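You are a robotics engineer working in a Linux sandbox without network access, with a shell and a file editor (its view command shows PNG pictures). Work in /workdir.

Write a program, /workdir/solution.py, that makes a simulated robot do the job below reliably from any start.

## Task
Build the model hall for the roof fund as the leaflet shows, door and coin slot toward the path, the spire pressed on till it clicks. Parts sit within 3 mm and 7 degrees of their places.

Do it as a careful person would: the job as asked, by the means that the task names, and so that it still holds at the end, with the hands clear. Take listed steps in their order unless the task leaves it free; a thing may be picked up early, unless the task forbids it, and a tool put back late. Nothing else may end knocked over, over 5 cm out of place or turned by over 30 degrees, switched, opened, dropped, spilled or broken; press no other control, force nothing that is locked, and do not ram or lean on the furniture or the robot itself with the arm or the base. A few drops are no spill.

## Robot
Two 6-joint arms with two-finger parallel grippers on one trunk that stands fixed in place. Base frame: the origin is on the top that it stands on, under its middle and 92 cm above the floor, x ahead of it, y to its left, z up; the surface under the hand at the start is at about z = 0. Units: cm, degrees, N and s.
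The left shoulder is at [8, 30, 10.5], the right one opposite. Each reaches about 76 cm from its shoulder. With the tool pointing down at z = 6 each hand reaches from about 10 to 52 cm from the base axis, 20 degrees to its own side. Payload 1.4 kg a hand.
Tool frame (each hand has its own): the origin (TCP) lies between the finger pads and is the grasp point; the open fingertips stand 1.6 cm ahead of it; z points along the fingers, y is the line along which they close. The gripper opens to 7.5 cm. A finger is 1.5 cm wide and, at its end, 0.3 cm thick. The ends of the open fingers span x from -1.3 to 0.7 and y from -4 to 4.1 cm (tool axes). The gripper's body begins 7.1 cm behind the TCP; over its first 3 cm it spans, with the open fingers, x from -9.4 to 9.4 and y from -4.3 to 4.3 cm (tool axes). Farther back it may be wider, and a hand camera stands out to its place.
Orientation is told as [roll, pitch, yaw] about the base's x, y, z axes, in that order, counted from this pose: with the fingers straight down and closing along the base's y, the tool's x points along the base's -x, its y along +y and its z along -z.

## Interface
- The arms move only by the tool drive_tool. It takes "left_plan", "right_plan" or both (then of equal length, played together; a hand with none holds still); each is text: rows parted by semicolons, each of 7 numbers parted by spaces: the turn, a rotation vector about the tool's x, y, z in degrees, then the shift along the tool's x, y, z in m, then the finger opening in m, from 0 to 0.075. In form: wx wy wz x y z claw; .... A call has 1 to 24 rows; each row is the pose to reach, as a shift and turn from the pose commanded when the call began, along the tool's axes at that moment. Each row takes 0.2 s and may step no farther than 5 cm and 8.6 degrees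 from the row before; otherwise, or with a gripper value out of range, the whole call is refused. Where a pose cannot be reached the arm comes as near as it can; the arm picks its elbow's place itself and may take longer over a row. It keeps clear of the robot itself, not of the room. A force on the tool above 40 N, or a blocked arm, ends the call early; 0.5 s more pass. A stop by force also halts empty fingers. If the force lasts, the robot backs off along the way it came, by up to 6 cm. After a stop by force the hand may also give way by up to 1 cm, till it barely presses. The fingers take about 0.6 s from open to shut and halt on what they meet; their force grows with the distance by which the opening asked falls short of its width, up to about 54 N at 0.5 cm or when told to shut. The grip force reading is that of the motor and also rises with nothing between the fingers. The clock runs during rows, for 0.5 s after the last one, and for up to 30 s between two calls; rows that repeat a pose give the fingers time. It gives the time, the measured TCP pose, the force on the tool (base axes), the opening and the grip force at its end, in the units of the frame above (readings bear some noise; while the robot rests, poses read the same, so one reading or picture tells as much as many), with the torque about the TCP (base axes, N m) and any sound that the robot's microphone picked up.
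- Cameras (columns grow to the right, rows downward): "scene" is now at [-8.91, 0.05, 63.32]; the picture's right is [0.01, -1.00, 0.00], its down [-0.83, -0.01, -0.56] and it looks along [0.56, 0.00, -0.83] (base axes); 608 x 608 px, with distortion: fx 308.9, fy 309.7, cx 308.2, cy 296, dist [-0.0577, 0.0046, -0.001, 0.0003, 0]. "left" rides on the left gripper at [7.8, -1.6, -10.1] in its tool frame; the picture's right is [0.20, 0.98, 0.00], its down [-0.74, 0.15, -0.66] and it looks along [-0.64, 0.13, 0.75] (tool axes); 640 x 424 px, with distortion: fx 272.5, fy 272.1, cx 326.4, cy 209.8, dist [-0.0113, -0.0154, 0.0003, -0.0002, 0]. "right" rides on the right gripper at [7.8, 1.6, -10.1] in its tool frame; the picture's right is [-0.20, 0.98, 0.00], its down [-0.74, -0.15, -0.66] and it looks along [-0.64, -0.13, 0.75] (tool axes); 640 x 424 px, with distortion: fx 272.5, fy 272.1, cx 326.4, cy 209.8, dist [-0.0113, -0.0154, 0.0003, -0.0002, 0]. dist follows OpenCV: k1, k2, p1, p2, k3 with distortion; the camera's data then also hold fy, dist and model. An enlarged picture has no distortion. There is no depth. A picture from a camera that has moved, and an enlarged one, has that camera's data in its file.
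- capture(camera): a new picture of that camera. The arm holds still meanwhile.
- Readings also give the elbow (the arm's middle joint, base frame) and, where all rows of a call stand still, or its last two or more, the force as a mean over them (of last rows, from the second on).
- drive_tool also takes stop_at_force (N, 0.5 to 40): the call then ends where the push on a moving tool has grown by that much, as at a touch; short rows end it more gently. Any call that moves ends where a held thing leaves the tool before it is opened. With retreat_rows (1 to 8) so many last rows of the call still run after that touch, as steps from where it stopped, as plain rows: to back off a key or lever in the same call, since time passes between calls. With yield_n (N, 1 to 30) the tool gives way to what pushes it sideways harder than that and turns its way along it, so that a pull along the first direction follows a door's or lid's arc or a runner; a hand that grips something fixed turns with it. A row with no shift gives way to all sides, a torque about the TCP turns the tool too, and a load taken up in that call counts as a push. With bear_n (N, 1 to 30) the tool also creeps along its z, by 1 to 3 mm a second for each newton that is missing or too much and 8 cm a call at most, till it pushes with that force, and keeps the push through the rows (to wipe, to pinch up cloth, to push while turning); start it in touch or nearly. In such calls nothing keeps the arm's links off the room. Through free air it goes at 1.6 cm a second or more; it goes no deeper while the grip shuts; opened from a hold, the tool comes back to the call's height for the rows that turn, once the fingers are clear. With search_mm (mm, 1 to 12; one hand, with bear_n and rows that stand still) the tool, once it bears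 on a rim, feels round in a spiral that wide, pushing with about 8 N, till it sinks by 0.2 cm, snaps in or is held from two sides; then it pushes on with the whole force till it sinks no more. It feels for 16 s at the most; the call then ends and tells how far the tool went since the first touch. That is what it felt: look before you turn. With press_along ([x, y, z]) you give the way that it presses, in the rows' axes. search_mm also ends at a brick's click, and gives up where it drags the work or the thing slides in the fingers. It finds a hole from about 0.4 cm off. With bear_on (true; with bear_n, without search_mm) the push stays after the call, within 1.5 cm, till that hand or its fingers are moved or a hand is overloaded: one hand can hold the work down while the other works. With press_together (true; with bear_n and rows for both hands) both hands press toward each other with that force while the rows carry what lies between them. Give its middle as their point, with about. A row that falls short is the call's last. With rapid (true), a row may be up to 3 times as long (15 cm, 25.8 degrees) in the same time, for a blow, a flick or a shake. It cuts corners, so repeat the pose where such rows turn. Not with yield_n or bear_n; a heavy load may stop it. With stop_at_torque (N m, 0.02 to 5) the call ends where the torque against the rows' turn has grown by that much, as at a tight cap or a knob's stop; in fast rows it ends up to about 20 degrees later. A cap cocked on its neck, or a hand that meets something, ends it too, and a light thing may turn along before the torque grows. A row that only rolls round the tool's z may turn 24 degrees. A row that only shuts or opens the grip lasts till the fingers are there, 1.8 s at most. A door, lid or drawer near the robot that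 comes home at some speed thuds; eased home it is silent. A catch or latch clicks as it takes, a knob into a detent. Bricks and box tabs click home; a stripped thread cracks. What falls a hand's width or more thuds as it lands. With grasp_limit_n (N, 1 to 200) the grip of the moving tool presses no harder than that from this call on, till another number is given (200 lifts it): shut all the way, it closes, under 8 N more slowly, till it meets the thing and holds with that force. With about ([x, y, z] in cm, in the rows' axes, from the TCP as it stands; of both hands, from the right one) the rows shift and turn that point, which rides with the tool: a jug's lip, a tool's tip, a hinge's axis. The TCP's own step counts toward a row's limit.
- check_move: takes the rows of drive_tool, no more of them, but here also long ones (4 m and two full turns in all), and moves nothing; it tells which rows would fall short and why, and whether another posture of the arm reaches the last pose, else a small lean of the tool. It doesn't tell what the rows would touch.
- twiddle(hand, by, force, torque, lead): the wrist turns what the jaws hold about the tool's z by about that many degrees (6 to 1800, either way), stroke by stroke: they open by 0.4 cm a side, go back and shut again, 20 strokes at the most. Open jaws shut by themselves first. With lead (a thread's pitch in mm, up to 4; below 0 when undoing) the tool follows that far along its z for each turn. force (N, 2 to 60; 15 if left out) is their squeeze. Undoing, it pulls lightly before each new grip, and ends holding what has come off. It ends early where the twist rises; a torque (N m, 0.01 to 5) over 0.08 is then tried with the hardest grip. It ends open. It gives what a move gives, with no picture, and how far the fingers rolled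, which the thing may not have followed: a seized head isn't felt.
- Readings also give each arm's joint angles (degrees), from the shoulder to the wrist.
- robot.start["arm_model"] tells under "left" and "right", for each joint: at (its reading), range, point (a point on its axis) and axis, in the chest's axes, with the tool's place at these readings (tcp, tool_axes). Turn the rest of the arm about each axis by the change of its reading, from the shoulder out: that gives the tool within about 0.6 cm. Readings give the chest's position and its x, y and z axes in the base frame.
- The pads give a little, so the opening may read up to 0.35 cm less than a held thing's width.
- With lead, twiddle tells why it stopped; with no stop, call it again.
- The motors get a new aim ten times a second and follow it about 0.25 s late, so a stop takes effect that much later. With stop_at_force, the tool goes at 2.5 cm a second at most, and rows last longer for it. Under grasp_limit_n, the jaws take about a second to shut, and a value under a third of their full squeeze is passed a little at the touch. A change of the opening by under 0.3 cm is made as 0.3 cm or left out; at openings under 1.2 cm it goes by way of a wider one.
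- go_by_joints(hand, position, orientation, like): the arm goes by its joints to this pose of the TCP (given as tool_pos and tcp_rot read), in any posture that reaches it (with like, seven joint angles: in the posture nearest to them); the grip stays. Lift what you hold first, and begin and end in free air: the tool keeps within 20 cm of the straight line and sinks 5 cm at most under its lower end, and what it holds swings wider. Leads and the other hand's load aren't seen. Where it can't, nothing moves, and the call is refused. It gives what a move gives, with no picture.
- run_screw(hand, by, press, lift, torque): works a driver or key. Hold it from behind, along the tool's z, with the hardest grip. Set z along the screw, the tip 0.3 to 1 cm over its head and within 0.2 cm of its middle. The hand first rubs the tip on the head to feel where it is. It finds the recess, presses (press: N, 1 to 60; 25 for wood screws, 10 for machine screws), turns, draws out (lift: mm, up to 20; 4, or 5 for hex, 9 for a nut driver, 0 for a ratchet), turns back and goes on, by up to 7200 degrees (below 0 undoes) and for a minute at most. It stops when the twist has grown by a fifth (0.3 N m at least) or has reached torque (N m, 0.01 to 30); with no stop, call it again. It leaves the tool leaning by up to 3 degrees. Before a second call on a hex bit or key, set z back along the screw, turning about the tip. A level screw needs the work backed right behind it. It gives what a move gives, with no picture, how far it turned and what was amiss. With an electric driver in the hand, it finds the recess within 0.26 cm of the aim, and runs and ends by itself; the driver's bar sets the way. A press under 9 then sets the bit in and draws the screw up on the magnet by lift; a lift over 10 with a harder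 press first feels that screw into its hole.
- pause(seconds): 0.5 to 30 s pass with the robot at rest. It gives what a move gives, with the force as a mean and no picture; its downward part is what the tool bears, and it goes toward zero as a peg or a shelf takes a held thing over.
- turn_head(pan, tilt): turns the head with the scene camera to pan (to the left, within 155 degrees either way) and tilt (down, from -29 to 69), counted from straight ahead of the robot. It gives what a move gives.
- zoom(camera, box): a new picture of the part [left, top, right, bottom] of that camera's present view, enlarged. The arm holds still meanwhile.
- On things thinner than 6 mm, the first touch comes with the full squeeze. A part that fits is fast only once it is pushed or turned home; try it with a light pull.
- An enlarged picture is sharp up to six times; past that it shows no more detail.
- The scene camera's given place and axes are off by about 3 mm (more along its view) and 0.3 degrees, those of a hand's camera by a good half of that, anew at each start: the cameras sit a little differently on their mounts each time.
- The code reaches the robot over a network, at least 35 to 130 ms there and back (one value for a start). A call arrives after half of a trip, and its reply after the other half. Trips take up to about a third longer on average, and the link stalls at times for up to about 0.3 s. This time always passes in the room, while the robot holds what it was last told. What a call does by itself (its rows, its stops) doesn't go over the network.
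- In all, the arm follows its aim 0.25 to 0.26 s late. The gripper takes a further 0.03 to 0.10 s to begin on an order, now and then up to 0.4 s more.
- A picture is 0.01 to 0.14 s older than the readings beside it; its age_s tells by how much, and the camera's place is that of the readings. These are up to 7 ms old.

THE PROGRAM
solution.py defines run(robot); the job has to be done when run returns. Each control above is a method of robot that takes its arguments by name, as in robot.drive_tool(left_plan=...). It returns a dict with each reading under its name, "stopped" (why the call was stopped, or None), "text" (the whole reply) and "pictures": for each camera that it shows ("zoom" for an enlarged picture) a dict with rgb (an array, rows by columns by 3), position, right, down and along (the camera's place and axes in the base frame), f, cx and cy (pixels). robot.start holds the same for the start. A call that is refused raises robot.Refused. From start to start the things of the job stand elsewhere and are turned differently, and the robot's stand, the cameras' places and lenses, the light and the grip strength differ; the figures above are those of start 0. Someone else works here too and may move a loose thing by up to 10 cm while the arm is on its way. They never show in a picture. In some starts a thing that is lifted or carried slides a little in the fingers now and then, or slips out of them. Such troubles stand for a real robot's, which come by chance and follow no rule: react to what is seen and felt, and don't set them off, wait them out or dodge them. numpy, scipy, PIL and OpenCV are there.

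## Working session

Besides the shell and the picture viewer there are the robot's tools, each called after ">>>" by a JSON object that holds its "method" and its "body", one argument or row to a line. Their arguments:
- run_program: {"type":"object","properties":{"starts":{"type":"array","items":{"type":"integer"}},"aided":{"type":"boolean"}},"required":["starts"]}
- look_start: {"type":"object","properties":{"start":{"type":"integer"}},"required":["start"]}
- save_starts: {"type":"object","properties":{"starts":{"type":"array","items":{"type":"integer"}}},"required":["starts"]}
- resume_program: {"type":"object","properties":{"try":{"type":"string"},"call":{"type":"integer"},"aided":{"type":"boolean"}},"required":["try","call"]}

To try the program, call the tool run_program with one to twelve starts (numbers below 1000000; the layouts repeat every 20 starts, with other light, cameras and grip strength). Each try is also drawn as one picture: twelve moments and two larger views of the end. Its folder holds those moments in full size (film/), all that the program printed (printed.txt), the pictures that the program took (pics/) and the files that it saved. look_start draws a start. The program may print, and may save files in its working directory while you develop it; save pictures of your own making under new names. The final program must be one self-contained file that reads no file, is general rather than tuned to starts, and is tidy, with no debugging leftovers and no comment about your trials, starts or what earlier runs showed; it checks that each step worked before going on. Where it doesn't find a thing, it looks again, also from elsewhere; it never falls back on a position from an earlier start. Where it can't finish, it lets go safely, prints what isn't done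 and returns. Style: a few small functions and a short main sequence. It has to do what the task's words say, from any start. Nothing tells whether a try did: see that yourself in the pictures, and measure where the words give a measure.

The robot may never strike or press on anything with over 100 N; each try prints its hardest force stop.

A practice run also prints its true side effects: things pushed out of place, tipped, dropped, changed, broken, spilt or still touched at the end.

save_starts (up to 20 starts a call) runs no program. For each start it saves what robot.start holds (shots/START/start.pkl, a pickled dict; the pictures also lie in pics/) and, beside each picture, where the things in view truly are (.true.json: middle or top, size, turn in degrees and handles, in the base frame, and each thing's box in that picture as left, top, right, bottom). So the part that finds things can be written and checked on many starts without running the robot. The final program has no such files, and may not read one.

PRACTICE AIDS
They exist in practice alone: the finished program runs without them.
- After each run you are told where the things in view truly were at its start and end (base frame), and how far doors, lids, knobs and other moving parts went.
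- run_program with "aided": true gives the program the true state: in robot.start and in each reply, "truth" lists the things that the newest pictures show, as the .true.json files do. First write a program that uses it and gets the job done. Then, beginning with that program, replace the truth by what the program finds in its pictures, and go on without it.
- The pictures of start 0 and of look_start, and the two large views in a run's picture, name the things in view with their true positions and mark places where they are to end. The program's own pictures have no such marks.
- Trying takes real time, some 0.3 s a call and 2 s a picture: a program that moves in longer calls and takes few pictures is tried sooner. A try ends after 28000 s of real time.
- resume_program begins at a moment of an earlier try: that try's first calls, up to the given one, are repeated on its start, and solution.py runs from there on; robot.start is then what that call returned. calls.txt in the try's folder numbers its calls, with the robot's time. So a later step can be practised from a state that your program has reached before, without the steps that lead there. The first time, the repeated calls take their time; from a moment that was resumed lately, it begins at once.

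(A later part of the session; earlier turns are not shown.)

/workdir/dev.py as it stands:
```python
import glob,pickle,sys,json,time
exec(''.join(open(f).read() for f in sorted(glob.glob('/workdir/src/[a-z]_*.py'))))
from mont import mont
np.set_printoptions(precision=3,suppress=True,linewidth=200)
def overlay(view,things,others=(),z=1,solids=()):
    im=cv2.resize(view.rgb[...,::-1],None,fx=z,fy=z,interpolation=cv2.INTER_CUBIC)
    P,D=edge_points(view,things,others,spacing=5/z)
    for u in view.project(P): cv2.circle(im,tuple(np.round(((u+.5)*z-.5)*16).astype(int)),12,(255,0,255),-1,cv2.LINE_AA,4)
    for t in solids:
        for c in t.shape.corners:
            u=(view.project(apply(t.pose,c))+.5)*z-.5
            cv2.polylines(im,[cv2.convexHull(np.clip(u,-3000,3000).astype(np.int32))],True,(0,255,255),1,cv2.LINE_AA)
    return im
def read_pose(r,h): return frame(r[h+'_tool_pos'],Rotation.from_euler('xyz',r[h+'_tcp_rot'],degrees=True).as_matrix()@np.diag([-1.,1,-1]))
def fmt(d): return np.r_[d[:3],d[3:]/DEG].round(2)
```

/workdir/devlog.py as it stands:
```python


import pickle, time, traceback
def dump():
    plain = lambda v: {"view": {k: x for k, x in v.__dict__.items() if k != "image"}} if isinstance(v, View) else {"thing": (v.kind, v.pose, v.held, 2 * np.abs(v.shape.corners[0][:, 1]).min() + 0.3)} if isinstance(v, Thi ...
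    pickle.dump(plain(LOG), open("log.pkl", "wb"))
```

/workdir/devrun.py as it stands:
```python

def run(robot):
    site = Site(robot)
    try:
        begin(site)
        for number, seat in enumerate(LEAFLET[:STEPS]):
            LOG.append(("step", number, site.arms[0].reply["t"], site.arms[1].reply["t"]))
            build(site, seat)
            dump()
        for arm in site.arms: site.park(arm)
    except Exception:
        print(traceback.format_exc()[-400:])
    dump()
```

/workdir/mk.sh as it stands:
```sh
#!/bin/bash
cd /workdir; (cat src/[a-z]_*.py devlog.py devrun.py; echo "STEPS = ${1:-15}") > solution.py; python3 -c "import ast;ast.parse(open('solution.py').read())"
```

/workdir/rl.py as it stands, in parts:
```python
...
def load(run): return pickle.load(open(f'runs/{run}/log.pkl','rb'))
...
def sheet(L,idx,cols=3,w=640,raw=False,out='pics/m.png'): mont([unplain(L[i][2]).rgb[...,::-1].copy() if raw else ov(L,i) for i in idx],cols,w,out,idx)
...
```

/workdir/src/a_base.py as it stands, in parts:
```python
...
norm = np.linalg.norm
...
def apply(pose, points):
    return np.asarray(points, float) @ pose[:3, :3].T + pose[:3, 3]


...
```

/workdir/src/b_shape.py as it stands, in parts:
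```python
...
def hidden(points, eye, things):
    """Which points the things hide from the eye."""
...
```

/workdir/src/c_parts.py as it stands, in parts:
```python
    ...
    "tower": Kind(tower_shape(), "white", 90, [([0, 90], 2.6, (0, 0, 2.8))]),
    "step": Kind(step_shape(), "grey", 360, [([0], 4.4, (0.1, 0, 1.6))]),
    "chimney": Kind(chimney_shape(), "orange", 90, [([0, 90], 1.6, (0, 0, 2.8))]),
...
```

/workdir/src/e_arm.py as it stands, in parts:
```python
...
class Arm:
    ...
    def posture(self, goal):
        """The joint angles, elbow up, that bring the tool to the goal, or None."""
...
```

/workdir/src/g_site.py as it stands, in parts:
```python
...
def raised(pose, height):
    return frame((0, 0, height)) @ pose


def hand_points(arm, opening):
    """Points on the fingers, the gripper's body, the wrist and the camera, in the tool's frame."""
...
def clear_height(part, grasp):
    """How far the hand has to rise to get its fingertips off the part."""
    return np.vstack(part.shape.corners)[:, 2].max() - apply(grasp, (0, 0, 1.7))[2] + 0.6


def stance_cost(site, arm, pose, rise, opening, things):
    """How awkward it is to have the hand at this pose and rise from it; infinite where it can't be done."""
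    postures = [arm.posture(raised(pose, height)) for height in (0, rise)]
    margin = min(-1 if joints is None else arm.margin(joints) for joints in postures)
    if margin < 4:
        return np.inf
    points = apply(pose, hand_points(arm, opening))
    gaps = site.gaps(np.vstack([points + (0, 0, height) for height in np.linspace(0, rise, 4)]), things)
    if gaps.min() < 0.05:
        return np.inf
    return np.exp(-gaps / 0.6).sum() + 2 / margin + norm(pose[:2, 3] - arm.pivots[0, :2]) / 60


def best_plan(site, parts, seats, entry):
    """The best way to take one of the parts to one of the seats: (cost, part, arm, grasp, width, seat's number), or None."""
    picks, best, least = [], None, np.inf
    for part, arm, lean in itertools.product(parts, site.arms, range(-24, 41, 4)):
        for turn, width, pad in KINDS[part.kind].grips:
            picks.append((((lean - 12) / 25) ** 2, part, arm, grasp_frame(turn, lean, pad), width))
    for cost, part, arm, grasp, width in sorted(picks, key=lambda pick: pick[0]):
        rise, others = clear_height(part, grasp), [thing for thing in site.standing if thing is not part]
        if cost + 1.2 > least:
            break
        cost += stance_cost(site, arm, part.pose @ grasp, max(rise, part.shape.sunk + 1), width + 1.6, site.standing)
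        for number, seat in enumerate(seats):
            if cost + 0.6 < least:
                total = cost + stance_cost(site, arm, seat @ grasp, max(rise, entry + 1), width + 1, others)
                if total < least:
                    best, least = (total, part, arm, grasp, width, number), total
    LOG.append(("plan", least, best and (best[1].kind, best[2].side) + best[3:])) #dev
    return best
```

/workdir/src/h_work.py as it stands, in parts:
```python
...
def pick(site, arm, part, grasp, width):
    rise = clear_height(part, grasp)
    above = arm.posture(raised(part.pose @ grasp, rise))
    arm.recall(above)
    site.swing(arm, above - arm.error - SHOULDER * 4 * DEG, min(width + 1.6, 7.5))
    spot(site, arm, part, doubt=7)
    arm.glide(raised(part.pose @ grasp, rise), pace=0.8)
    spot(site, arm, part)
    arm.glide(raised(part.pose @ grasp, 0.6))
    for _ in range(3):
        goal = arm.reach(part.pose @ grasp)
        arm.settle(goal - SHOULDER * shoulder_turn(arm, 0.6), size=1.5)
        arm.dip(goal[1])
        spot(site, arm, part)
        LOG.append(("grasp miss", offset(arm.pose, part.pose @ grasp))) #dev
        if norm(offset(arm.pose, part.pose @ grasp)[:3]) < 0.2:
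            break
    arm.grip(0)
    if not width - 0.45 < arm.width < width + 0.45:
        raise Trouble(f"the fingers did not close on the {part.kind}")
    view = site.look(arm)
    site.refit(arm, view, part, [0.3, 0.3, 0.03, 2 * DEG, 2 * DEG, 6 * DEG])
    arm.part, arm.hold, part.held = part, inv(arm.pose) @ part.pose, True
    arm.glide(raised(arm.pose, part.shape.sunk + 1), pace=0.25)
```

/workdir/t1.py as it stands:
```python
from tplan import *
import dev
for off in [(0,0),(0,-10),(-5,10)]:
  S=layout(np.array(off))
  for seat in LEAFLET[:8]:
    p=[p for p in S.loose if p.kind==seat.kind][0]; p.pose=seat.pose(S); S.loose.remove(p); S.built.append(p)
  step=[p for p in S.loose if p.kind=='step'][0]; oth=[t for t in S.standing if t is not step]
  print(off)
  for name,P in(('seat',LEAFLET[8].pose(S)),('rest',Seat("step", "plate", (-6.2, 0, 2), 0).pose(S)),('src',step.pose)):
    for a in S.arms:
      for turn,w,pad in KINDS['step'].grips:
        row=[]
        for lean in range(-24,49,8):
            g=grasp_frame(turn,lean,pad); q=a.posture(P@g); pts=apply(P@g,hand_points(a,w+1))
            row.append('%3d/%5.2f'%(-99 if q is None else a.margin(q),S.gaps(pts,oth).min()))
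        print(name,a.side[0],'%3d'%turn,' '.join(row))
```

```bash
cd /workdir && python3 - <<'E'
s=open('src/c_parts.py').read()
s=s.replace("[([0], 4.4, (0.1, 0, 1.6))]","[([0], 4.4, (-0.15, 0, 1.85)), ([90], 2.2, (0, 0, 1.45))]")
open('src/c_parts.py','w').write(s)
s=open('src/g_site.py').read()
a=s.index('def stance_cost'); b=s.index('def best_plan')
s=s[:a]+'''def stance_cost(site, arm, part, place, grasp, rise, opening):
    """How awkward it is to hold the part at this place and rise from it; infinite where it can't be done."""
    pose, others = place @ grasp, [thing for thing in site.standing if thing is not part]
    postures = [arm.posture(raised(pose, height)) for height in (0, rise)]
    margin = min(-1 if joints is None else arm.margin(joints) for joints in postures)
    if margin < 4:
        return np.inf
    points = apply(pose, hand_points(arm, opening))
    gaps = site.gaps(np.vstack([points + (0, 0, height) for height in np.linspace(0, rise, 4)]), others)
    if gaps.min() < 0.05:
        return np.inf
    unseen = hidden(apply(raised(place, 1), np.vstack(part.shape.corners)), (raised(pose, 1) @ arm.mount)[:3, 3], others).mean()
    return np.exp(-gaps / 0.6).sum() + 2 / margin + 2 * unseen + norm(pose[:2, 3] - arm.pivots[0, :2]) / 60


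'''+s[b:]
s=s.replace('''        rise, others = clear_height(part, grasp), [thing for thing in site.standing if thing is not part]
''','''        rise = clear_height(part, grasp)
''')
s=s.replace("stance_cost(site, arm, part.pose @ grasp, max(rise, part.shape.sunk + 1), width + 1.6, site.standing)","stance_cost(site, arm, part, part.pose, grasp, max(rise, part.shape.sunk + 1), width + 1.6)")
s=s.replace("stance_cost(site, arm, seat @ grasp, max(rise, entry + 1), width + 1, others)","stance_cost(site, arm, part, seat, grasp, max(rise, entry + 1), width + 1)")
s=s.replace("range(-24, 41, 4)","range(-24, 49, 4)")
open('src/g_site.py','w').write(s)
E
sed -i 's/^for off in.*/for off in [(0,0)]:/' t1.py; python3 t1.py; python3 tplan.py "[(0,0),(0,-10),(-5,10)]"
```

```text
(0, 0)
seat l   0   4/-0.20  11/-0.17  18/-0.22  24/-0.20  30/-0.15  35/-0.23  41/-0.13  46/-0.16  50/ 0.26  44/ 0.31
seat l 180   6/ 0.23   3/ 0.25   0/ 0.29  -4/ 0.30  -8/ 0.17 -12/-0.20 -17/-0.21 -22/-0.14 -27/-0.24 -33/-0.24
seat l  90  -8/-0.54 -11/-0.47 -13/-0.54 -17/-0.54 -20/-0.23 -24/-0.23 -28/-0.23 -32/-0.24 -36/-0.48 -40/-0.54
seat l 270   1/-0.54   9/-0.47  17/-0.54  24/-0.54  32/-0.23  39/-0.23  46/-0.23  50/-0.24  44/-0.48  37/-0.54
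seat r   0  -7/-0.20   1/-0.17   8/-0.22  15/-0.20  21/-0.15  27/-0.23  32/-0.13  37/-0.16  42/ 0.26  42/ 0.31
seat r 180  12/ 0.23   9/ 0.25   7/ 0.29   3/ 0.30   0/ 0.17  -3/-0.20  -7/-0.21 -12/-0.14 -19/-0.24 -33/-0.24
seat r  90 -99/-0.54 -16/-0.47   1/-0.54  13/-0.54  24/-0.23  35/-0.23  45/-0.23  56/-0.24  59/-0.48  51/-0.54
seat r 270 -24/-0.54 -25/-0.47 -26/-0.54 -28/-0.54 -30/-0.23 -33/-0.23 -36/-0.23 -39/-0.24 -99/-0.48 -99/-0.54
rest l   0   7/-0.24  13/-0.07  19/-0.15  24/-0.18  29/ 0.42  34/ 0.60  38/ 0.73  42/ 0.74  46/ 0.76  42/ 0.81
rest l 180  13/ 0.73   9/ 0.75   5/ 0.79   1/ 0.85  -3/ 0.79  -8/ 0.75 -13/ 0.07 -18/-0.02 -24/-0.24 -30/-0.26
rest l  90 -13/ 0.33 -15/ 0.35 -18/ 0.39 -22/ 0.45 -25/ 0.39 -29/ 0.35 -32/ 0.33 -36/ 0.26 -40/-0.19 -43/ 0.00
rest l 270   1/ 0.33   9/ 0.35  17/ 0.39  24/ 0.45  32/ 0.39  39/ 0.35  46/ 0.33  46/ 0.26  39/-0.19  33/ 0.00
rest r   0  -1/-0.24   5/-0.07  11/-0.15  16/-0.18  21/ 0.42  26/ 0.60  30/ 0.73  34/ 0.74  38/ 0.76  41/ 0.81
rest r 180  17/ 0.73  14/ 0.75  11/ 0.79   8/ 0.85   4/ 0.79   0/ 0.75  -3/ 0.18  -8/ 0.06 -14/-0.16 -23/-0.26
rest r  90 -99/ 0.33 -11/ 0.35   3/ 0.39  14/ 0.45  25/ 0.39  36/ 0.35  46/ 0.33  57/ 0.26  55/-0.19  46/ 0.00
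rest r 270 -29/ 0.33 -29/ 0.35 -31/ 0.39 -32/ 0.45 -35/ 0.39 -37/ 0.35 -39/ 0.33 -42/ 0.26 -99/-0.19 -99/ 0.00
src l   0 -99/-8.38 -99/-6.05 -99/-3.45   7/-1.95  22/-0.82  34/-0.01  46/-0.22  58/-0.35  64/-0.16  55/-0.78
src l 180 -30/-0.39 -31/-0.22 -32/-0.44 -33/-1.82 -35/-3.40 -37/-4.78 -40/-5.92 -99/-6.80 -99/-7.41 -99/-8.70
src l  90  16/ 0.33  13/ 0.35  11/ 0.39   8/ 0.45   4/ 0.39   1/ 0.35  -2/ 0.33 -10/ 0.34 -26/ 0.36 -99/ 0.41
src l 270 -99/ 0.33  -2/ 0.35   6/ 0.39  13/ 0.45  19/ 0.39  25/ 0.35  30/ 0.33  35/ 0.34  39/-0.13  41/-0.74
src r   0 -99/-8.38 -99/-6.05 -99/-3.45 -99/-1.95 -99/-0.82 -99/ 0.10 -99/-0.19 -99/-0.19  37/-0.19  50/-0.71
src r 180  -9/-0.39  -9/-0.22 -99/-0.45 -99/-1.84 -99/-3.45 -99/-4.84 -99/-6.00 -99/-6.89 -99/-7.51 -99/-8.70
src r  90 -99/ 0.33 -99/ 0.35 -99/ 0.39 -99/ 0.45 -99/ 0.39 -99/ 0.35 -99/ 0.33  20/ 0.34  40/ 0.36  52/ 0.41
src r 270 -11/ 0.33 -12/ 0.35 -99/ 0.39 -99/ 0.45 -99/ 0.39 -99/ 0.35 -99/ 0.33 -99/ 0.34 -99/-0.05 -99/-0.80
(0, 0)
   post       1.90 right lean 16 yaw 90->-0 [ 58.  78. -50.] [ 64. 101.  45.] 14.6s
   post       2.43 right lean 16 yaw 90->-0 [ 64.  79. -44.] [ 64. 101.  45.] 15.3s
   post       2.19 left lean 20 yaw -0->-90 [ 69. 109.  67.] [ 59.  73. -58.] 2.2s
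   post       1.74 right lean 16 yaw -0->90 [53. 99. 32.] [ 58.  80. -36.] 1.0s
   post       1.93 left lean 16 yaw -90->-90 [ 66.  82. -30.] [ 58.  78. -49.] 0.7s
   short wall 2.44 left lean 16 yaw -90->-0 [ 63.  75. -74.] [ 58. 100.  36.] 1.3s
   short wall 3.41 left lean 20 yaw 90->-0 [ 68. 110.  92.] [ 62. 106.  50.] 0.8s
   long wall  2.27 left lean 20 yaw -90->-90 [ 64.  70. -82.] [ 61.  74. -50.] 0.6s
   door wall  1.75 left lean 12 yaw -90->-90 [ 66.  79. -72.] [ 62.  82. -40.] 0.4s
   step       2.97 left lean 8 yaw -90->-90 [ 68.  83. -62.] [ 56.  86. -32.] 8.1s
   step       4.61 left lean 40 yaw -0->-0 [ 42. 127.  64.] [ 36. 125.  57.] 9.6s
   roof       2.12 right lean 24 yaw 90->90 [ 65.  67. -72.] [ 70.  75. -36.] 0.6s
   chimney    2.42 left lean 24 yaw -0->-90 [39. 97. 15.] [ 75.  73. -44.] 1.0s
   tower      2.43 left lean 28 yaw -0->-0 [31. 89. -2.] [ 70. 111.  45.] 0.9s
   spire      3.20 left lean 28 yaw -0->-60 [28. 94.  7.] [ 67.  82. -16.] 3.9s
   tree       3.49 right lean -8 yaw 90->180 [ 66.  97. -58.] [  72.   98. -105.] 8.2s
   sign       3.10 right lean -8 yaw -0->180 [69. 87. 18.] [  60.   97. -111.] 1.4s
(0, -10)
   post       1.85 right lean 8 yaw -90->90 [68. 98. 97.] [ 67.  84. -53.] 2.6s
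   post       1.85 right lean 16 yaw 90->-0 [ 67.  74. -76.] [ 65. 102.  46.] 1.9s
   post       1.48 right lean 16 yaw -0->90 [56. 98. 30.] [ 58.  78. -48.] 0.9s
   post       1.66 right lean 16 yaw -0->-0 [52. 96. 23.] [ 63. 103.  54.] 0.6s
   short wall 2.86 left lean 16 yaw -90->-0 [ 62.  75. -73.] [ 65. 102.  48.] 1.2s
   short wall 3.69 right lean 24 yaw 90->0 [ 64.  76. -35.] [ 51. 105.  38.] 0.7s
   long wall  2.69 left lean 24 yaw -90->-90 [ 55.  69. -62.] [ 60.  74. -40.] 0.6s
   door wall  2.06 left lean 20 yaw -90->-90 [ 55.  74. -52.] [ 57.  79. -32.] 0.4s
   step       3.30 right lean 16 yaw 90->90 [ 74.  77. -51.] [ 48.  81. -34.] 7.8s
   step       4.62 right lean 40 yaw -0->-0 [ 42. 127.  65.] [ 36. 125.  57.] 9.3s
   roof       1.61 right lean 20 yaw -0->-0 [49. 93.  7.] [ 73. 104.  45.] 0.4s
   chimney    2.82 right lean 32 yaw -0->-0 [ 64. 113.  44.] [ 59. 110.  36.] 1.2s
   tower      2.71 left lean 32 yaw -0->-90 [26. 98. 12.] [ 66.  70. -37.] 1.1s
   spire      3.53 left lean 32 yaw -0->-60 [ 26. 102.  20.] [63. 86. -6.] 5.3s
   tree       3.14 right lean -4 yaw 90->180 [ 63.  94. -81.] [  64.   94. -111.] 8.6s
   sign       3.10 right lean 8 yaw 90->90 [ 68.  82. -90.] [ 59.  85. -40.] 1.4s
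(-5, 10)
   post       1.93 left lean 8 yaw 180->-0 [  71.   82. -110.] [63. 95. 37.] 2.7s
   post       1.73 left lean 12 yaw -0->-90 [ 63. 100.  57.] [ 64.  79. -67.] 1.8s
   post       1.73 left lean 16 yaw -90->-0 [ 54.  85. -19.] [ 58. 102.  50.] 1.2s
   post       1.64 left lean 16 yaw -90->-90 [ 57.  83. -27.] [ 64.  76. -62.] 0.6s
   short wall 2.20 left lean 16 yaw 90->0 [ 60. 105.  67.] [58. 97. 24.] 1.2s
   short wall 2.33 left lean 16 yaw 90->0 [ 66. 106.  88.] [ 59. 101.  44.] 0.7s
   long wall  1.96 left lean 16 yaw 90->-90 [ 66. 106.  76.] [ 63.  76. -59.] 0.5s
   door wall  1.96 left lean 8 yaw -90->-90 [  76.   82. -105.] [ 65.  84. -45.] 0.4s
   step       2.61 left lean 8 yaw -90->-90 [ 59.  82. -73.] [ 57.  85. -36.] 8.2s
   step       4.28 left lean 40 yaw -0->-0 [ 54. 128.  70.] [ 44. 125.  57.] 9.8s
   roof       1.68 left lean 20 yaw -0->-0 [ 71. 105.  46.] [ 70. 102.  36.] 0.5s
   chimney    1.94 left lean 20 yaw -90->-0 [ 64.  70. -92.] [ 72. 103.  41.] 1.0s
   tower      2.07 left lean 24 yaw 90->-0 [ 57. 113.  76.] [ 72. 105.  37.] 0.8s
   spire      2.96 left lean 24 yaw -0->-30 [32. 86. -9.] [72. 93.  6.] 3.6s
   tree       3.22 left lean 32 yaw -90->-0 [ 37.  76. -24.] [ 58. 113.  44.] 10.1s
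   sign       3.09 right lean -8 yaw -0->180 [67. 85. 43.] [ 68.  98. -99.] 1.6s
```

```bash
cd /workdir && ./mk.sh 5
```

```text
(no output)
```

>>> {"method": "run_program", "body": {
  "starts": [0,1,9,4]
}}

```text
start 0: the program ran to its end; ended at 190 s after 97 calls; force stops 0; side effects: fund post1 is still touched; picture: runs/011_start0/film.png
truly, at the start (base frame, cm): corner post middle [23.8, -9.8, 6.0], turned -90.0 degrees; corner post middle [23.8, -15.3, 6.0], turned -90.0 degrees; corner post middle [29.3, -9.8, 6.0], turned -90.0 degrees; corner post middle [29.3, -15.3, 6.0], turned -90.0 degrees; door wall middle [23.8, 25.2, 5.3], turned -90.0 degrees; long window wall middle [29.8, 25.2, 5.3], turned -90.0 degrees; short window wall middle [35.8, 21.2, 5.3], turned -90.0 degrees; short window wall middle [35.8, 30.7, 5.3], turned -90.0 degrees; model roof middle [44.3, -15.3, 5.2], turned -90.0 degrees; bell tower middle [45.8, 31.2, 4.4], turned -90.0 degrees; chimney middle [45.8, 19.2, 3.8], turned -90.0 degrees; door step middle [45.8, 11.2, 2.8], turned -90.0 degrees; lawn sign middle [23.8, -21.8, 4.7], turned -90.0 degrees; model tree middle [30.3, -21.8, 5.6], turned -90.0 degrees; spire middle [45.8, 25.2, 4.0], turned -90.0 degrees; dinner bun middle [49.0, -34.5, 2.2]
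truly, at the end (base frame, cm): corner post middle [23.8, -9.8, 6.0], turned -90.0 degrees; corner post middle [35.4, -0.1, 9.2], turned -170.0 degrees; corner post middle [29.3, -9.8, 6.0], turned -90.0 degrees; corner post middle [29.3, -15.3, 6.0], turned -90.0 degrees; door wall middle [23.8, 25.2, 5.3], turned -90.0 degrees; long window wall middle [29.8, 25.2, 5.3], turned -90.0 degrees; short window wall middle [35.8, 21.2, 5.3], turned -90.0 degrees; short window wall middle [35.8, 30.7, 5.3], turned -90.0 degrees; model roof middle [44.3, -15.3, 5.2], turned -90.0 degrees; bell tower middle [45.8, 31.2, 4.4], turned -90.0 degrees; chimney middle [45.8, 19.2, 3.8], turned -90.0 degrees; door step middle [45.8, 11.2, 2.8], turned -90.0 degrees; lawn sign middle [23.8, -21.8, 4.7], turned -90.0 degrees; model tree middle [30.3, -21.8, 5.6], turned -90.0 degrees; spire middle [45.8, 25.2, 4.0], turned -90.0 degrees; lawn base middle [29.3, 5.2, 3.0], turned -90.0 degrees
the post did not go into its place
ception, another exception occurred:

Traceback (most recent call last):
  File "solution.py", line 1214, in run
    build(site, seat)
    ~~~~~^^^^^^^^^^^^
  File "solution.py", line 1191, in build
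    recover(site)
    ~~~~~~~^^^^^^
  File "solution.py", line 1177, in recover
    raise Trouble("stuck with a part") #dev
    ^^^^^^^^^^^^^^^^^^^^^^^^^^^^^^^^^^
<run_path>.Trouble: stuck with a part

start 1: the program ran to its end; ended at 230 s after 126 calls; force stops 0; side effects: fund post0 is still touched; picture: runs/011_start1/film.png
truly, at the start (base frame, cm): corner post middle [23.8, -19.8, 6.0], turned -90.0 degrees; corner post middle [23.8, -25.3, 6.0], turned -90.0 degrees; corner post middle [29.3, -19.8, 6.0], turned -90.0 degrees; corner post middle [29.3, -25.3, 6.0], turned -90.0 degrees; door wall middle [23.8, 15.2, 5.3], turned -90.0 degrees; long window wall middle [29.8, 15.2, 5.3], turned -90.0 degrees; short window wall middle [35.8, 11.2, 5.3], turned -90.0 degrees; short window wall middle [35.8, 20.7, 5.3], turned -90.0 degrees; model roof middle [44.3, -25.3, 5.2], turned -90.0 degrees; bell tower middle [45.8, 21.2, 4.4], turned -90.0 degrees; chimney middle [45.8, 9.2, 3.8], turned -90.0 degrees; door step middle [45.8, 1.2, 2.8], turned -90.0 degrees; lawn sign middle [23.8, -31.8, 4.7], turned -90.0 degrees; model tree middle [30.3, -31.8, 5.6], turned -90.0 degrees; spire middle [45.8, 15.2, 4.0], turned -90.0 degrees; measuring cup middle [33.9, 38.0, 3.0], turned 110.0 degrees
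truly, at the end (base frame, cm): corner post middle [35.3, 0.8, 9.2], turned -172.0 degrees; corner post middle [35.4, -10.3, 6.6], turned 90.0 degrees; corner post middle [29.3, -19.8, 6.0], turned -90.0 degrees; corner post middle [29.3, -25.3, 6.0], turned -90.0 degrees; door wall middle [23.8, 15.2, 5.3], turned -90.0 degrees; long window wall middle [29.8, 15.2, 5.3], turned -90.0 degrees; short window wall middle [35.8, 11.2, 5.3], turned -90.0 degrees; short window wall middle [35.8, 20.7, 5.3], turned -90.0 degrees; model roof middle [44.3, -25.3, 5.2], turned -90.0 degrees; bell tower middle [45.8, 21.2, 4.4], turned -90.0 degrees; chimney middle [45.8, 9.2, 3.8], turned -90.0 degrees; door step middle [45.8, 1.2, 2.8], turned -90.0 degrees; spire middle [45.8, 15.2, 4.0], turned -90.0 degrees; lawn base middle [29.3, -4.8, 3.0], turned -90.0 degrees; hall model board middle [36.8, -4.8, 1.7], turned -90.0 degrees; model hall leaflet middle [64.5, -4.8, 13.3], turned -90.0 degrees
the post did not go into its place
ception, another exception occurred:

Traceback (most recent call last):
  File "solution.py", line 1214, in run
    build(site, seat)
    ~~~~~^^^^^^^^^^^^
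  File "solution.py", line 1191, in build
    recover(site)
    ~~~~~~~^^^^^^
  File "solution.py", line 1177, in recover
    raise Trouble("stuck with a part") #dev
    ^^^^^^^^^^^^^^^^^^^^^^^^^^^^^^^^^^
<run_path>.Trouble: stuck with a part

start 9: the program ran to its end; ended at 17 s after 11 calls; force stops 0; side effects: none; picture: runs/011_start9/film.png
truly, at the start (base frame, cm): corner post middle [18.8, -4.8, 6.0], turned -90.0 degrees; corner post middle [18.8, -10.3, 6.0], turned -90.0 degrees; corner post middle [24.3, -4.8, 6.0], turned -90.0 degrees; corner post middle [24.3, -10.3, 6.0], turned -90.0 degrees; door wall middle [18.8, 30.2, 5.3], turned -90.0 degrees; long window wall middle [24.8, 30.2, 5.3], turned -90.0 degrees; short window wall middle [30.8, 26.2, 5.3], turned -90.0 degrees; short window wall middle [30.8, 35.7, 5.3], turned -90.0 degrees; model roof middle [39.3, -10.3, 5.2], turned -90.0 degrees; bell tower middle [40.8, 36.2, 4.4], turned -90.0 degrees; chimney middle [40.8, 24.2, 3.8], turned -90.0 degrees; door step middle [40.8, 16.2, 2.8], turned -90.0 degrees; lawn sign middle [18.8, -16.8, 4.7], turned -90.0 degrees; model tree middle [25.3, -16.8, 5.6], turned -90.0 degrees; spire middle [40.8, 30.2, 4.0], turned -90.0 degrees; dinner bun middle [44.0, -29.5, 2.2]
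truly, at the end (base frame, cm): corner post middle [18.8, -4.8, 6.0], turned -90.0 degrees; corner post middle [18.8, -10.3, 6.0], turned -90.0 degrees; corner post middle [24.3, -4.8, 6.0], turned -90.0 degrees; corner post middle [24.3, -10.3, 6.0], turned -90.0 degrees; door wall middle [18.8, 30.2, 5.3], turned -90.0 degrees; long window wall middle [24.8, 30.2, 5.3], turned -90.0 degrees; short window wall middle [30.8, 26.2, 5.3], turned -90.0 degrees; short window wall middle [30.8, 35.7, 5.3], turned -90.0 degrees; model roof middle [39.3, -10.3, 5.2], turned -90.0 degrees; bell tower middle [40.8, 36.2, 4.4], turned -90.0 degrees; chimney middle [40.8, 24.2, 3.8], turned -90.0 degrees; door step middle [40.8, 16.2, 2.8], turned -90.0 degrees; lawn sign middle [18.8, -16.8, 4.7], turned -90.0 degrees; model tree middle [25.3, -16.8, 5.6], turned -90.0 degrees; spire middle [40.8, 30.2, 4.0], turned -90.0 degrees; measuring cup middle [28.9, 53.0, 3.0], turned 110.0 degrees
e_tool(**{f"{self.side}_plan": ";".join(plan)}, **options))
              ~~~~~~~~~~~~~~~~~~~~~^^^^^^^^^^^^^^^^^^^^^^^^^^^^^^^^^^^^^^^^^^^^^^^^^^^^
           ~~~~~~~~~~~~^^
Refused: row 7 steps farther than a row can; nothing moved

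start 4: the program ran to its end; ended at 18 s after 11 calls; force stops 0; side effects: none; picture: runs/011_start4/film.png
truly, at the start (base frame, cm): corner post middle [23.8, -4.8, 6.0], turned -90.0 degrees; corner post middle [23.8, -10.3, 6.0], turned -90.0 degrees; corner post middle [29.3, -4.8, 6.0], turned -90.0 degrees; corner post middle [29.3, -10.3, 6.0], turned -90.0 degrees; door wall middle [23.8, 30.2, 5.3], turned -90.0 degrees; long window wall middle [29.8, 30.2, 5.3], turned -90.0 degrees; short window wall middle [35.8, 26.2, 5.3], turned -90.0 degrees; short window wall middle [35.8, 35.7, 5.3], turned -90.0 degrees; model roof middle [44.3, -10.3, 5.2], turned -90.0 degrees; bell tower middle [45.8, 36.2, 4.4], turned -90.0 degrees; chimney middle [45.8, 24.2, 3.8], turned -90.0 degrees; door step middle [45.8, 16.2, 2.8], turned -90.0 degrees; lawn sign middle [23.8, -16.8, 4.7], turned -90.0 degrees; model tree middle [30.3, -16.8, 5.6], turned -90.0 degrees; spire middle [45.8, 30.2, 4.0], turned -90.0 degrees; dinner bun middle [49.0, -29.5, 2.2]
truly, at the end (base frame, cm): corner post middle [23.8, -4.8, 6.0], turned -90.0 degrees; corner post middle [23.8, -10.3, 6.0], turned -90.0 degrees; corner post middle [29.3, -4.8, 6.0], turned -90.0 degrees; corner post middle [29.3, -10.3, 6.0], turned -90.0 degrees; door wall middle [23.8, 30.2, 5.3], turned -90.0 degrees; long window wall middle [29.8, 30.2, 5.3], turned -90.0 degrees; short window wall middle [35.8, 26.2, 5.3], turned -90.0 degrees; short window wall middle [35.8, 35.7, 5.3], turned -90.0 degrees; model roof middle [44.3, -10.3, 5.2], turned -90.0 degrees; bell tower middle [45.8, 36.2, 4.4], turned -90.0 degrees; chimney middle [45.8, 24.2, 3.8], turned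 -90.0 degrees; door step middle [45.8, 16.2, 2.8], turned -90.0 degrees; lawn sign middle [23.8, -16.8, 4.7], turned -90.0 degrees; model tree middle [30.3, -16.8, 5.6], turned -90.0 degrees; spire middle [45.8, 30.2, 4.0], turned -90.0 degrees; measuring cup middle [33.9, 53.0, 3.0], turned 110.0 degrees
e_tool(**{f"{self.side}_plan": ";".join(plan)}, **options))
              ~~~~~~~~~~~~~~~~~~~~~^^^^^^^^^^^^^^^^^^^^^^^^^^^^^^^^^^^^^^^^^^^^^^^^^^^^
           ~~~~~~~~~~~~^^
Refused: row 5 steps farther than a row can; nothing moved
```

```bash
cd /workdir && python3 rl.py 011_start0 0 150 | cut -c1-170
```

```text
16 step 0 2.0 4.1
17 PLAN inf None
18 PLAN inf None
19 PLAN 1.9 (['post', 'right'], 'lean 16')
20 PLAN 2.43 (['post', 'right'], 'lean 16')
21 PLAN 1.92 (['post', 'right'], 'lean 16')
22 PLAN 2.44 (['post', 'right'], 'lean 16')
23 drive r 3 q [-24.6 -21.   84.3  61.   90.8   0.8] q-c [ 0.18  0.09  0.93 -1.39  0.26 -0.12] w 7.5 F [-0.2  2.  -5.2] 
24 drive r 20 q [ 38.2 -16.4 114.7  65.7  78.4 -49.4] q-c [-0.17 -0.06 -0.86 -0.55  0.85  0.88] w 3.39 F [0.8 0.1 1.7] 
25 look f=272 found 0.84 err [ 2.01 -3.09  2.5  -3.53  0.48  0.32]
26   refit post 0.81 [-0.01  0.    0.    0.01  0.05  0.39]
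27 drive r 10 q [ 36.4  -9.1 113.2  69.8  77.2 -50.7] q-c [ 0.08  0.03  0.21 -0.13  0.23  0.27] w 3.39 F [ 0.1  0.7 -0.4] 
28 look f=272 found 0.86 err [ 2.04 -3.03  2.74 -3.82  0.24  0.16]
29   refit post 0.95 [ 0.01  0.01  0.   -0.03 -0.01 -1.26]
30 drive r 12 q [ 36.6  -8.5 120.2  62.4  77.6 -49.9] q-c [ 0.21  0.3   0.16  0.22  0.1  -0.35] w 3.39 F [1.4 0.5 0.3] 
31 drive r 18 q [ 36.4 -10.  121.4  60.8  77.6 -49.6] q-c [ 0.02  0.3   0.08  0.05  0.1  -0.07] w 3.39 F [-2.   0.2 -0.3] 
32 drive r 10 q [ 36.5  -8.1 121.3  61.   77.7 -49.6] q-c [ 0.09 -0.69  0.1   0.15  0.11  0.03] w 3.39 F [-2.  -0.8 -0.3] 
33 look f=272 found 0.89 err [ 1.86 -3.16  2.88 -3.86  0.09  0.04]
34   refit post 0.95 [ 0.07  0.03 -0.   -0.01 -0.07 -3.83]
35 grasp miss [ 0.04  0.09  0.04  0.2  -0.21 -3.92]
36 drive r 4 q [ 36.5  -8.1 121.3  61.   77.7 -49.6] q-c [ 0.11 -0.68  0.1   0.19  0.1   0.03] w 1.74 F [-1.6 -0.1  1.2] 
37 look f=272 found 0.85 err [ 1.86 -3.14  2.82 -3.77  0.07  0.04]
38   refit post 0.90 [ 0.12  0.08 -0.    0.6   1.1  -6.31]
39 drive r 14 q [ 36.5  -8.6 115.7  67.1  77.6 -49.7] q-c [ 0.05  0.26 -0.09  0.21 -0.07 -0.08] w 1.74 F [ 1.1  0.4 -0.8] 
40 look f=272 found 0.83 err [ 1.83 -3.02  2.7  -3.69  0.12  0.12]
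41   refit post 0.90 [-0.02 -0.1  -0.04 -0.8   0.18 -0.04]
42 drive r 5 q [ 36.  -29.9 116.8  66.3  76.9 -50.4] q-c [-0.51  0.01  1.07 -0.79 -0.76 -0.72] w 1.74 F [ 1.5 -2.1 -2.3] 
43 drive r 22 q [44.4 26.6 66.2 72.3 99.8 34.3] q-c [ 0.02 -1.21 -0.07  0.2  -0.16 -0.64] w 1.74 F [-4.3 -3.8 -1.6] 
44 look f=272 found 0.92 err [ 1.71 -2.66  4.22 -4.73  0.06 -0.35]
45   refit post 0.90 [ 0.06 -0.01 -0.02 -0.15  0.05  0.01]
46 drive r 9 q [44.6 32.  64.5 73.7 99.9 35.1] q-c [ 0.05 -0.3   0.2   0.07 -0.08 -0.33] w 1.74 F [-1.2 -1.3 -0.9] 
47 look f=272 found 0.91 err [ 1.54 -2.62  4.41 -4.91 -0.06 -0.33]
48   refit post 0.92 [-0.08 -0.   -0.02 -0.06  1.04  0.02]
49 drive r 19 q [ 45.   29.9  69.1  69.6 100.7  35.5] q-c [ 0.01  0.22  0.33  0.05 -0.16 -0.07] w 1.74 F [ 0.2 -0.1 -0.4] 
50 look f=272 found 0.92 err [ 1.64 -2.44  4.07 -4.75  0.02 -0.31]
51   refit post 0.90 [ 0.08  0.   -0.02  0.02 -0.16  0.01]
52 drive r 6 q [ 45.1  30.3  68.9  69.7 100.7  35.5] q-c [ 0.01 -1.19  0.01  0.1   0.04 -0.02] w 1.74 F [-3.6 -4.4 -0.4] 
53 look f=863 found 0.96 err [ 1.85 -2.68  4.39 -4.92  0.39 -0.08]
54   refit post 0.82 [-0.09 -0.01  0.1  -0.13  0.03  0.05]
55 miss [ 0.13 -0.05  0.01  0.45  0.19 -0.17] 0.88
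56 drive r 18 q [ 45.1  30.2  69.   69.9 101.   35.7] q-c [ 0.03  0.02  0.29  0.26 -0.08  0.08] w 1.74 F [-0.6 -0.7  0.1] 
57 look f=856 found 0.95 err [ 1.86 -2.66  4.42 -4.95  0.42 -0.1 ]
58   refit post 0.83 [ 0.01 -0.    0.   -0.04  0.18  0.02]
59 miss [ 0.15  0.09  0.01  0.78  0.1  -0.01] 0.895
60 drive r 18 q [ 45.1  30.2  68.9  69.7 101.1  35.7] q-c [ 0.01  0.21  0.1   0.13 -0.    0.06] w 1.74 F [-4.  -4.5 -3.5] 
61 look f=856 found 0.96 err [ 1.86 -2.65  4.38 -4.89  0.43 -0.1 ]
62   refit post 0.82 [-0.04 -0.01  0.04 -0.07  0.25 -0.01]
63 miss [ 0.08  0.03  0.01  0.84 -0.    0.06] 0.958
64 drive r 18 q [ 45.   30.2  68.9  69.5 101.1  35.7] q-c [-0.06  0.16  0.18 -0.08 -0.11  0.03] w 1.74 F [-3.2 -2.7 -2.5] 
65 look f=856 found 0.95 err [ 1.88 -2.46  3.92 -4.45  0.28 -0.04]
66   refit post 0.81 [-0.04 -0.    0.05 -0.06  0.39  0.09]
67 miss [ 0.09 -0.07  0.01  0.84 -0.58 -0.03] 1.092
68 drive r 18 q [ 45.   30.2  68.9  69.6 101.2  35.7] q-c [-0.04  0.09  0.24  0.18 -0.14  0.02] w 1.74 F [ 1.3  1.4 -0.2] 
69 look f=850 found 0.95 err [ 1.91 -2.35  3.78 -4.37  0.33 -0.04]
70   refit post 0.82 [-0.01 -0.    0.03 -0.03  0.07 -0.01]
71 miss [ 0.11  0.06  0.01  1.19 -0.69  0.03] 1.121
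72 drive r 18 q [ 45.   30.2  68.8  69.4 101.2  35.6] q-c [-0.05  0.21  0.08 -0.01 -0.07 -0.05] w 1.74 F [-2.8 -2.6 -3.4] 
73 drive r 15 q [ 45.   31.8  68.6  69.5 101.3  35.6] q-c [ 0.06 -2.37  0.02  0.11  0.1   0.05] w 1.74 F [-2.9 -3.6  3.5] 
74 look f=850 found 0.95 err [ 1.9  -2.46  3.71 -4.22  0.11  0.03]
75   refit post 0.80 [-0.1  -0.01  0.08 -0.13  0.72 -0.07]
76 entered [-0.11  0.1   0.31 -0.93  1.18 -0.1 ]
77 drive r 6 q [ 45.   31.7  65.8  72.1 101.2  35.6] q-c [ 0.02 -0.15  0.38 -0.24 -0.11 -0.02] w 1.74 F [-2.  -1.9 -1.1] 
78 look f=272 found 0.92 err [ 1.63 -2.53  4.31 -4.88 -0.05 -0.34]
79   refit post 0.90 [ 0.11  0.01 -0.27  0.22 -0.05 -0.01]
80 drive r 19 q [ 45.4  28.7  71.2  67.7 101.8  35.8] q-c [ 0.01  0.35  0.21  0.05 -0.05 -0.09] w 1.74 F [ 0.   1.5 -1. ] 
81 look f=272 found 0.91 err [ 1.6  -2.36  3.97 -4.66  0.02 -0.3 ]
82   refit post 0.88 [ 0.17 -0.   -0.03 -0.03 -0.59  0.01]
83 drive r 5 q [ 45.4  29.   71.1  67.8 101.8  35.8] q-c [ 0.02 -1.13  0.09  0.05  0.01 -0.01] w 1.74 F [-3.7 -3.8 -0.9] 
84 look f=863 found 0.96 err [ 1.8  -2.72  4.33 -4.86  0.37 -0.11]
85   refit post 0.81 [-0.18 -0.01  0.18 -0.18  0.3   0.15]
86 miss [ 0.05  0.04  0.01  0.65  0.33 -0.15] 0.947
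87 drive r 18 q [ 45.4  28.9  71.1  67.8 101.8  36. ] q-c [-0.04  0.06  0.24  0.15 -0.03  0.08] w 1.74 F [-0.5 -0.1  0.4] 
88 look f=850 found 0.95 err [ 1.88 -2.55  4.04 -4.56  0.36 -0.08]
89   refit post 0.85 [ 0.   -0.    0.01 -0.02 -0.12  0.03]
90 miss [0.12 0.05 0.01 0.81 0.26 0.03] 1.007
91 drive r 18 q [ 45.5  28.9  71.1  67.7 101.9  35.9] q-c [ 0.11  0.1   0.2   0.15 -0.02 -0.05] w 1.71 F [-0.8 -0.6 -1.3] 
92 look f=850 found 0.96 err [ 1.78 -2.57  4.17 -4.73  0.33 -0.07]
93   refit post 0.84 [ 0.05  0.   -0.04 -0.02 -0.36  0.08]
94 miss [-0.01  0.02  0.01  0.71  0.85 -0.15] 0.963
95 drive r 14 q [ 45.5  30.4  70.9  67.9 101.9  35.9] q-c [-0.   -2.17 -0.08  0.2  -0.    0.03] w 1.71 F [-5.8 -5.5  2.4] 
96 look f=856 found 0.91 err [ 1.75 -2.8   4.56 -5.11  0.38 -0.15]
97   refit post 0.81 [-0.02 -0.    0.01 -0.04 -0.12  0.01]
98 entered [ 0.05 -0.02  0.03 -0.66 -1.13  0.16]
99 drive r 6 q [ 45.5  30.3  67.9  70.5 101.9  35.9] q-c [-0.01 -0.07  0.16 -0.19 -0.   -0.05] w 1.71 F [ 1.2 -0.6  0.7] 
100 look f=272 found 0.92 err [ 1.54 -2.47  4.16 -4.78 -0.05 -0.29]
101   refit post 0.89 [-0.06 -0.   -0.12  0.07  0.99 -0.01]
102 drive r 18 q [ 45.4  28.3  71.7  67.2 101.7  35.9] q-c [-0.    0.23  0.27 -0.08 -0.12 -0.2 ] w 1.71 F [2.4 2.  0.5] 
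103 look f=272 found 0.92 err [ 1.65 -2.38  3.94 -4.6   0.07 -0.26]
104   refit post 0.91 [ 0.18  0.   -0.03  0.01 -0.74  0.01]
105 drive r 6 q [ 45.4  28.9  71.5  67.3 101.8  35.9] q-c [ 0.04 -1.01  0.04  0.16  0.08  0.02] w 1.71 F [-3.7 -3.4 -0.6] 
106 look f=863 found 0.96 err [ 1.84 -2.73  4.36 -4.91  0.35 -0.07]
107   refit post 0.82 [-0.13 -0.01  0.15 -0.12  0.19  0.06]
108 miss [ 0.05 -0.03  0.01  0.48  0.68 -0.29] 0.82
109 drive r 18 q [ 45.4  28.8  71.6  67.5 101.8  36.1] q-c [-0.04  0.07  0.26  0.16 -0.17 -0.01] w 1.71 F [ 1.1  0.4 -0.3] 
110 look f=856 found 0.96 err [ 1.92 -2.72  4.42 -4.88  0.5  -0.06]
111   refit post 0.82 [ 0.03  0.    0.   -0.01 -0.39  0.06]
112 miss [ 0.11  0.08  0.01  0.69  1.03 -0.13] 0.804
113 drive r 18 q [ 45.4  28.8  71.6  67.5 101.8  36.2] q-c [ 0.02  0.15  0.15  0.21 -0.13 -0.  ] w 1.71 F [0.8 0.6 0.5] 
114 look f=850 found 0.96 err [ 1.91 -2.68  4.29 -4.75  0.42 -0.07]
115   refit post 0.84 [-0.04 -0.01  0.03 -0.05  0.25 -0.01]
116 miss [ 0.17  0.03  0.01  0.7   0.65 -0.05] 0.886
117 drive r 18 q [ 45.4  28.8  71.6  67.6 101.9  36.2] q-c [ 0.01  0.14  0.2   0.37 -0.13 -0.02] w 1.71 F [-0.8 -0.8 -1.2] 
118 look f=850 found 0.94 err [ 1.88 -2.73  4.43 -4.89  0.44 -0.11]
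119   refit post 0.83 [ 0.04  0.   -0.03 -0.01 -0.32  0.09]
120 miss [ 0.1   0.11  0.01  0.82  1.1  -0.16] 0.839
121 drive r 18 q [ 45.4  28.8  71.5  67.6 101.8  36.3] q-c [ 0.01  0.16  0.16  0.31 -0.11 -0.06] w 1.71 F [-0.3 -0.8 -0.2] 
122 look f=850 found 0.96 err [ 1.89 -2.72  4.39 -4.84  0.44 -0.08]
123   refit post 0.84 [ 0.02 -0.   -0.01 -0.02 -0.12  0.05]
124 miss [ 0.13  0.07  0.01  0.77  1.13 -0.12] 0.853
125 drive r 18 q [ 45.4  28.8  71.5  67.5 101.9  36.3] q-c [-0.03  0.13  0.2   0.12 -0.06 -0.12] w 1.71 F [ 1.1  0.8 -0.1] 
126 drive r 14 q [ 45.5  30.1  71.3  67.7 102.   36.3] q-c [ 0.04 -2.27  0.03  0.17  0.09  0.03] w 1.71 F [-4.1 -5.   2.7] 
127 look f=850 found 0.93 err [ 1.84 -2.76  4.48 -5.06  0.33 -0.14]
128   refit post 0.85 [-0.09 -0.01  0.07 -0.08  0.54 -0.09]
129 entered [-0.09 -0.02  0.11 -0.71 -0.81  0.04]
130 drive r 6 q [ 45.4  30.   68.6  70.1 101.9  36.3] q-c [-0.03 -0.05  0.36 -0.31 -0.1  -0.05] w 1.71 F [-1.8 -1.3 -2.3] 
131 look f=272 found 0.92 err [ 1.64 -2.45  4.12 -4.75  0.   -0.28]
132   refit post 0.90 [ 0.12  0.01 -0.17  0.17 -0.64  0.04]
133 drive r 18 q [ 44.9  29.2  70.4  68.6 100.8  36. ] q-c [ 0.04  0.33  0.23  0.12  0.06 -0.16] w 1.71 F [-0.1 -0.3 -0.2] 
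134 look f=272 found 0.92 err [ 1.62 -2.44  4.01 -4.69  0.01 -0.32]
135   refit post 0.92 [ 0.06 -0.01 -0.04 -0.09  0.16  0.04]
136 drive r 5 q [ 44.9  29.6  70.2  68.7 100.8  36. ] q-c [-0.04 -1.13  0.04  0.1  -0.    0.01] w 1.71 F [-4.2 -3.5 -1.4] 
137 look f=863 found 0.95 err [ 1.86 -2.63  4.16 -4.71  0.34 -0.11]
138   refit post 0.84 [-0.05  0.    0.07 -0.05 -0.26  0.07]
139 miss [ 0.07  0.07  0.01  0.59  0.18 -0.23] 0.831
140 drive r 18 q [ 44.9  29.5  70.2  68.7 100.8  36.1] q-c [ 0.    0.08  0.22  0.17 -0.08 -0.08] w 1.71 F [1.1 0.7 1.3] 
141 look f=856 found 0.95 err [ 1.9  -2.63  4.24 -4.78  0.39 -0.07]
142   refit post 0.83 [-0.06 -0.    0.08 -0.05  0.23 -0.01]
143 miss [ 0.16  0.06  0.01  0.66 -0.1  -0.07] 0.909
144 drive r 18 q [ 44.9  29.5  70.2  68.6 100.9  36. ] q-c [ 0.04  0.09  0.21  0.12 -0.07 -0.13] w 1.71 F [3.  1.9 0.1] 
145 look f=850 found 0.94 err [ 1.87 -2.51  4.06 -4.61  0.39 -0.04]
146   refit post 0.83 [ 0.02 -0.   -0.01  0.    0.01 -0.02]
147 miss [ 0.06  0.05  0.01  0.73  0.02 -0.09] 0.946
148 drive r 18 q [ 44.9  29.5  70.2  68.6 100.8  35.9] q-c [-0.02  0.14  0.19  0.2  -0.17 -0.19] w 1.71 F [1.3 1.4 0. ] 
149 look f=850 found 0.96 err [ 1.88 -2.57  4.21 -4.77  0.42 -0.07]
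```

```bash
cd /workdir && python3 -c "
from rl import *
L=load('011_start0'); sheet(L,[28,33,37,40,53,96],2,960)"
```

```text
(no output)
```

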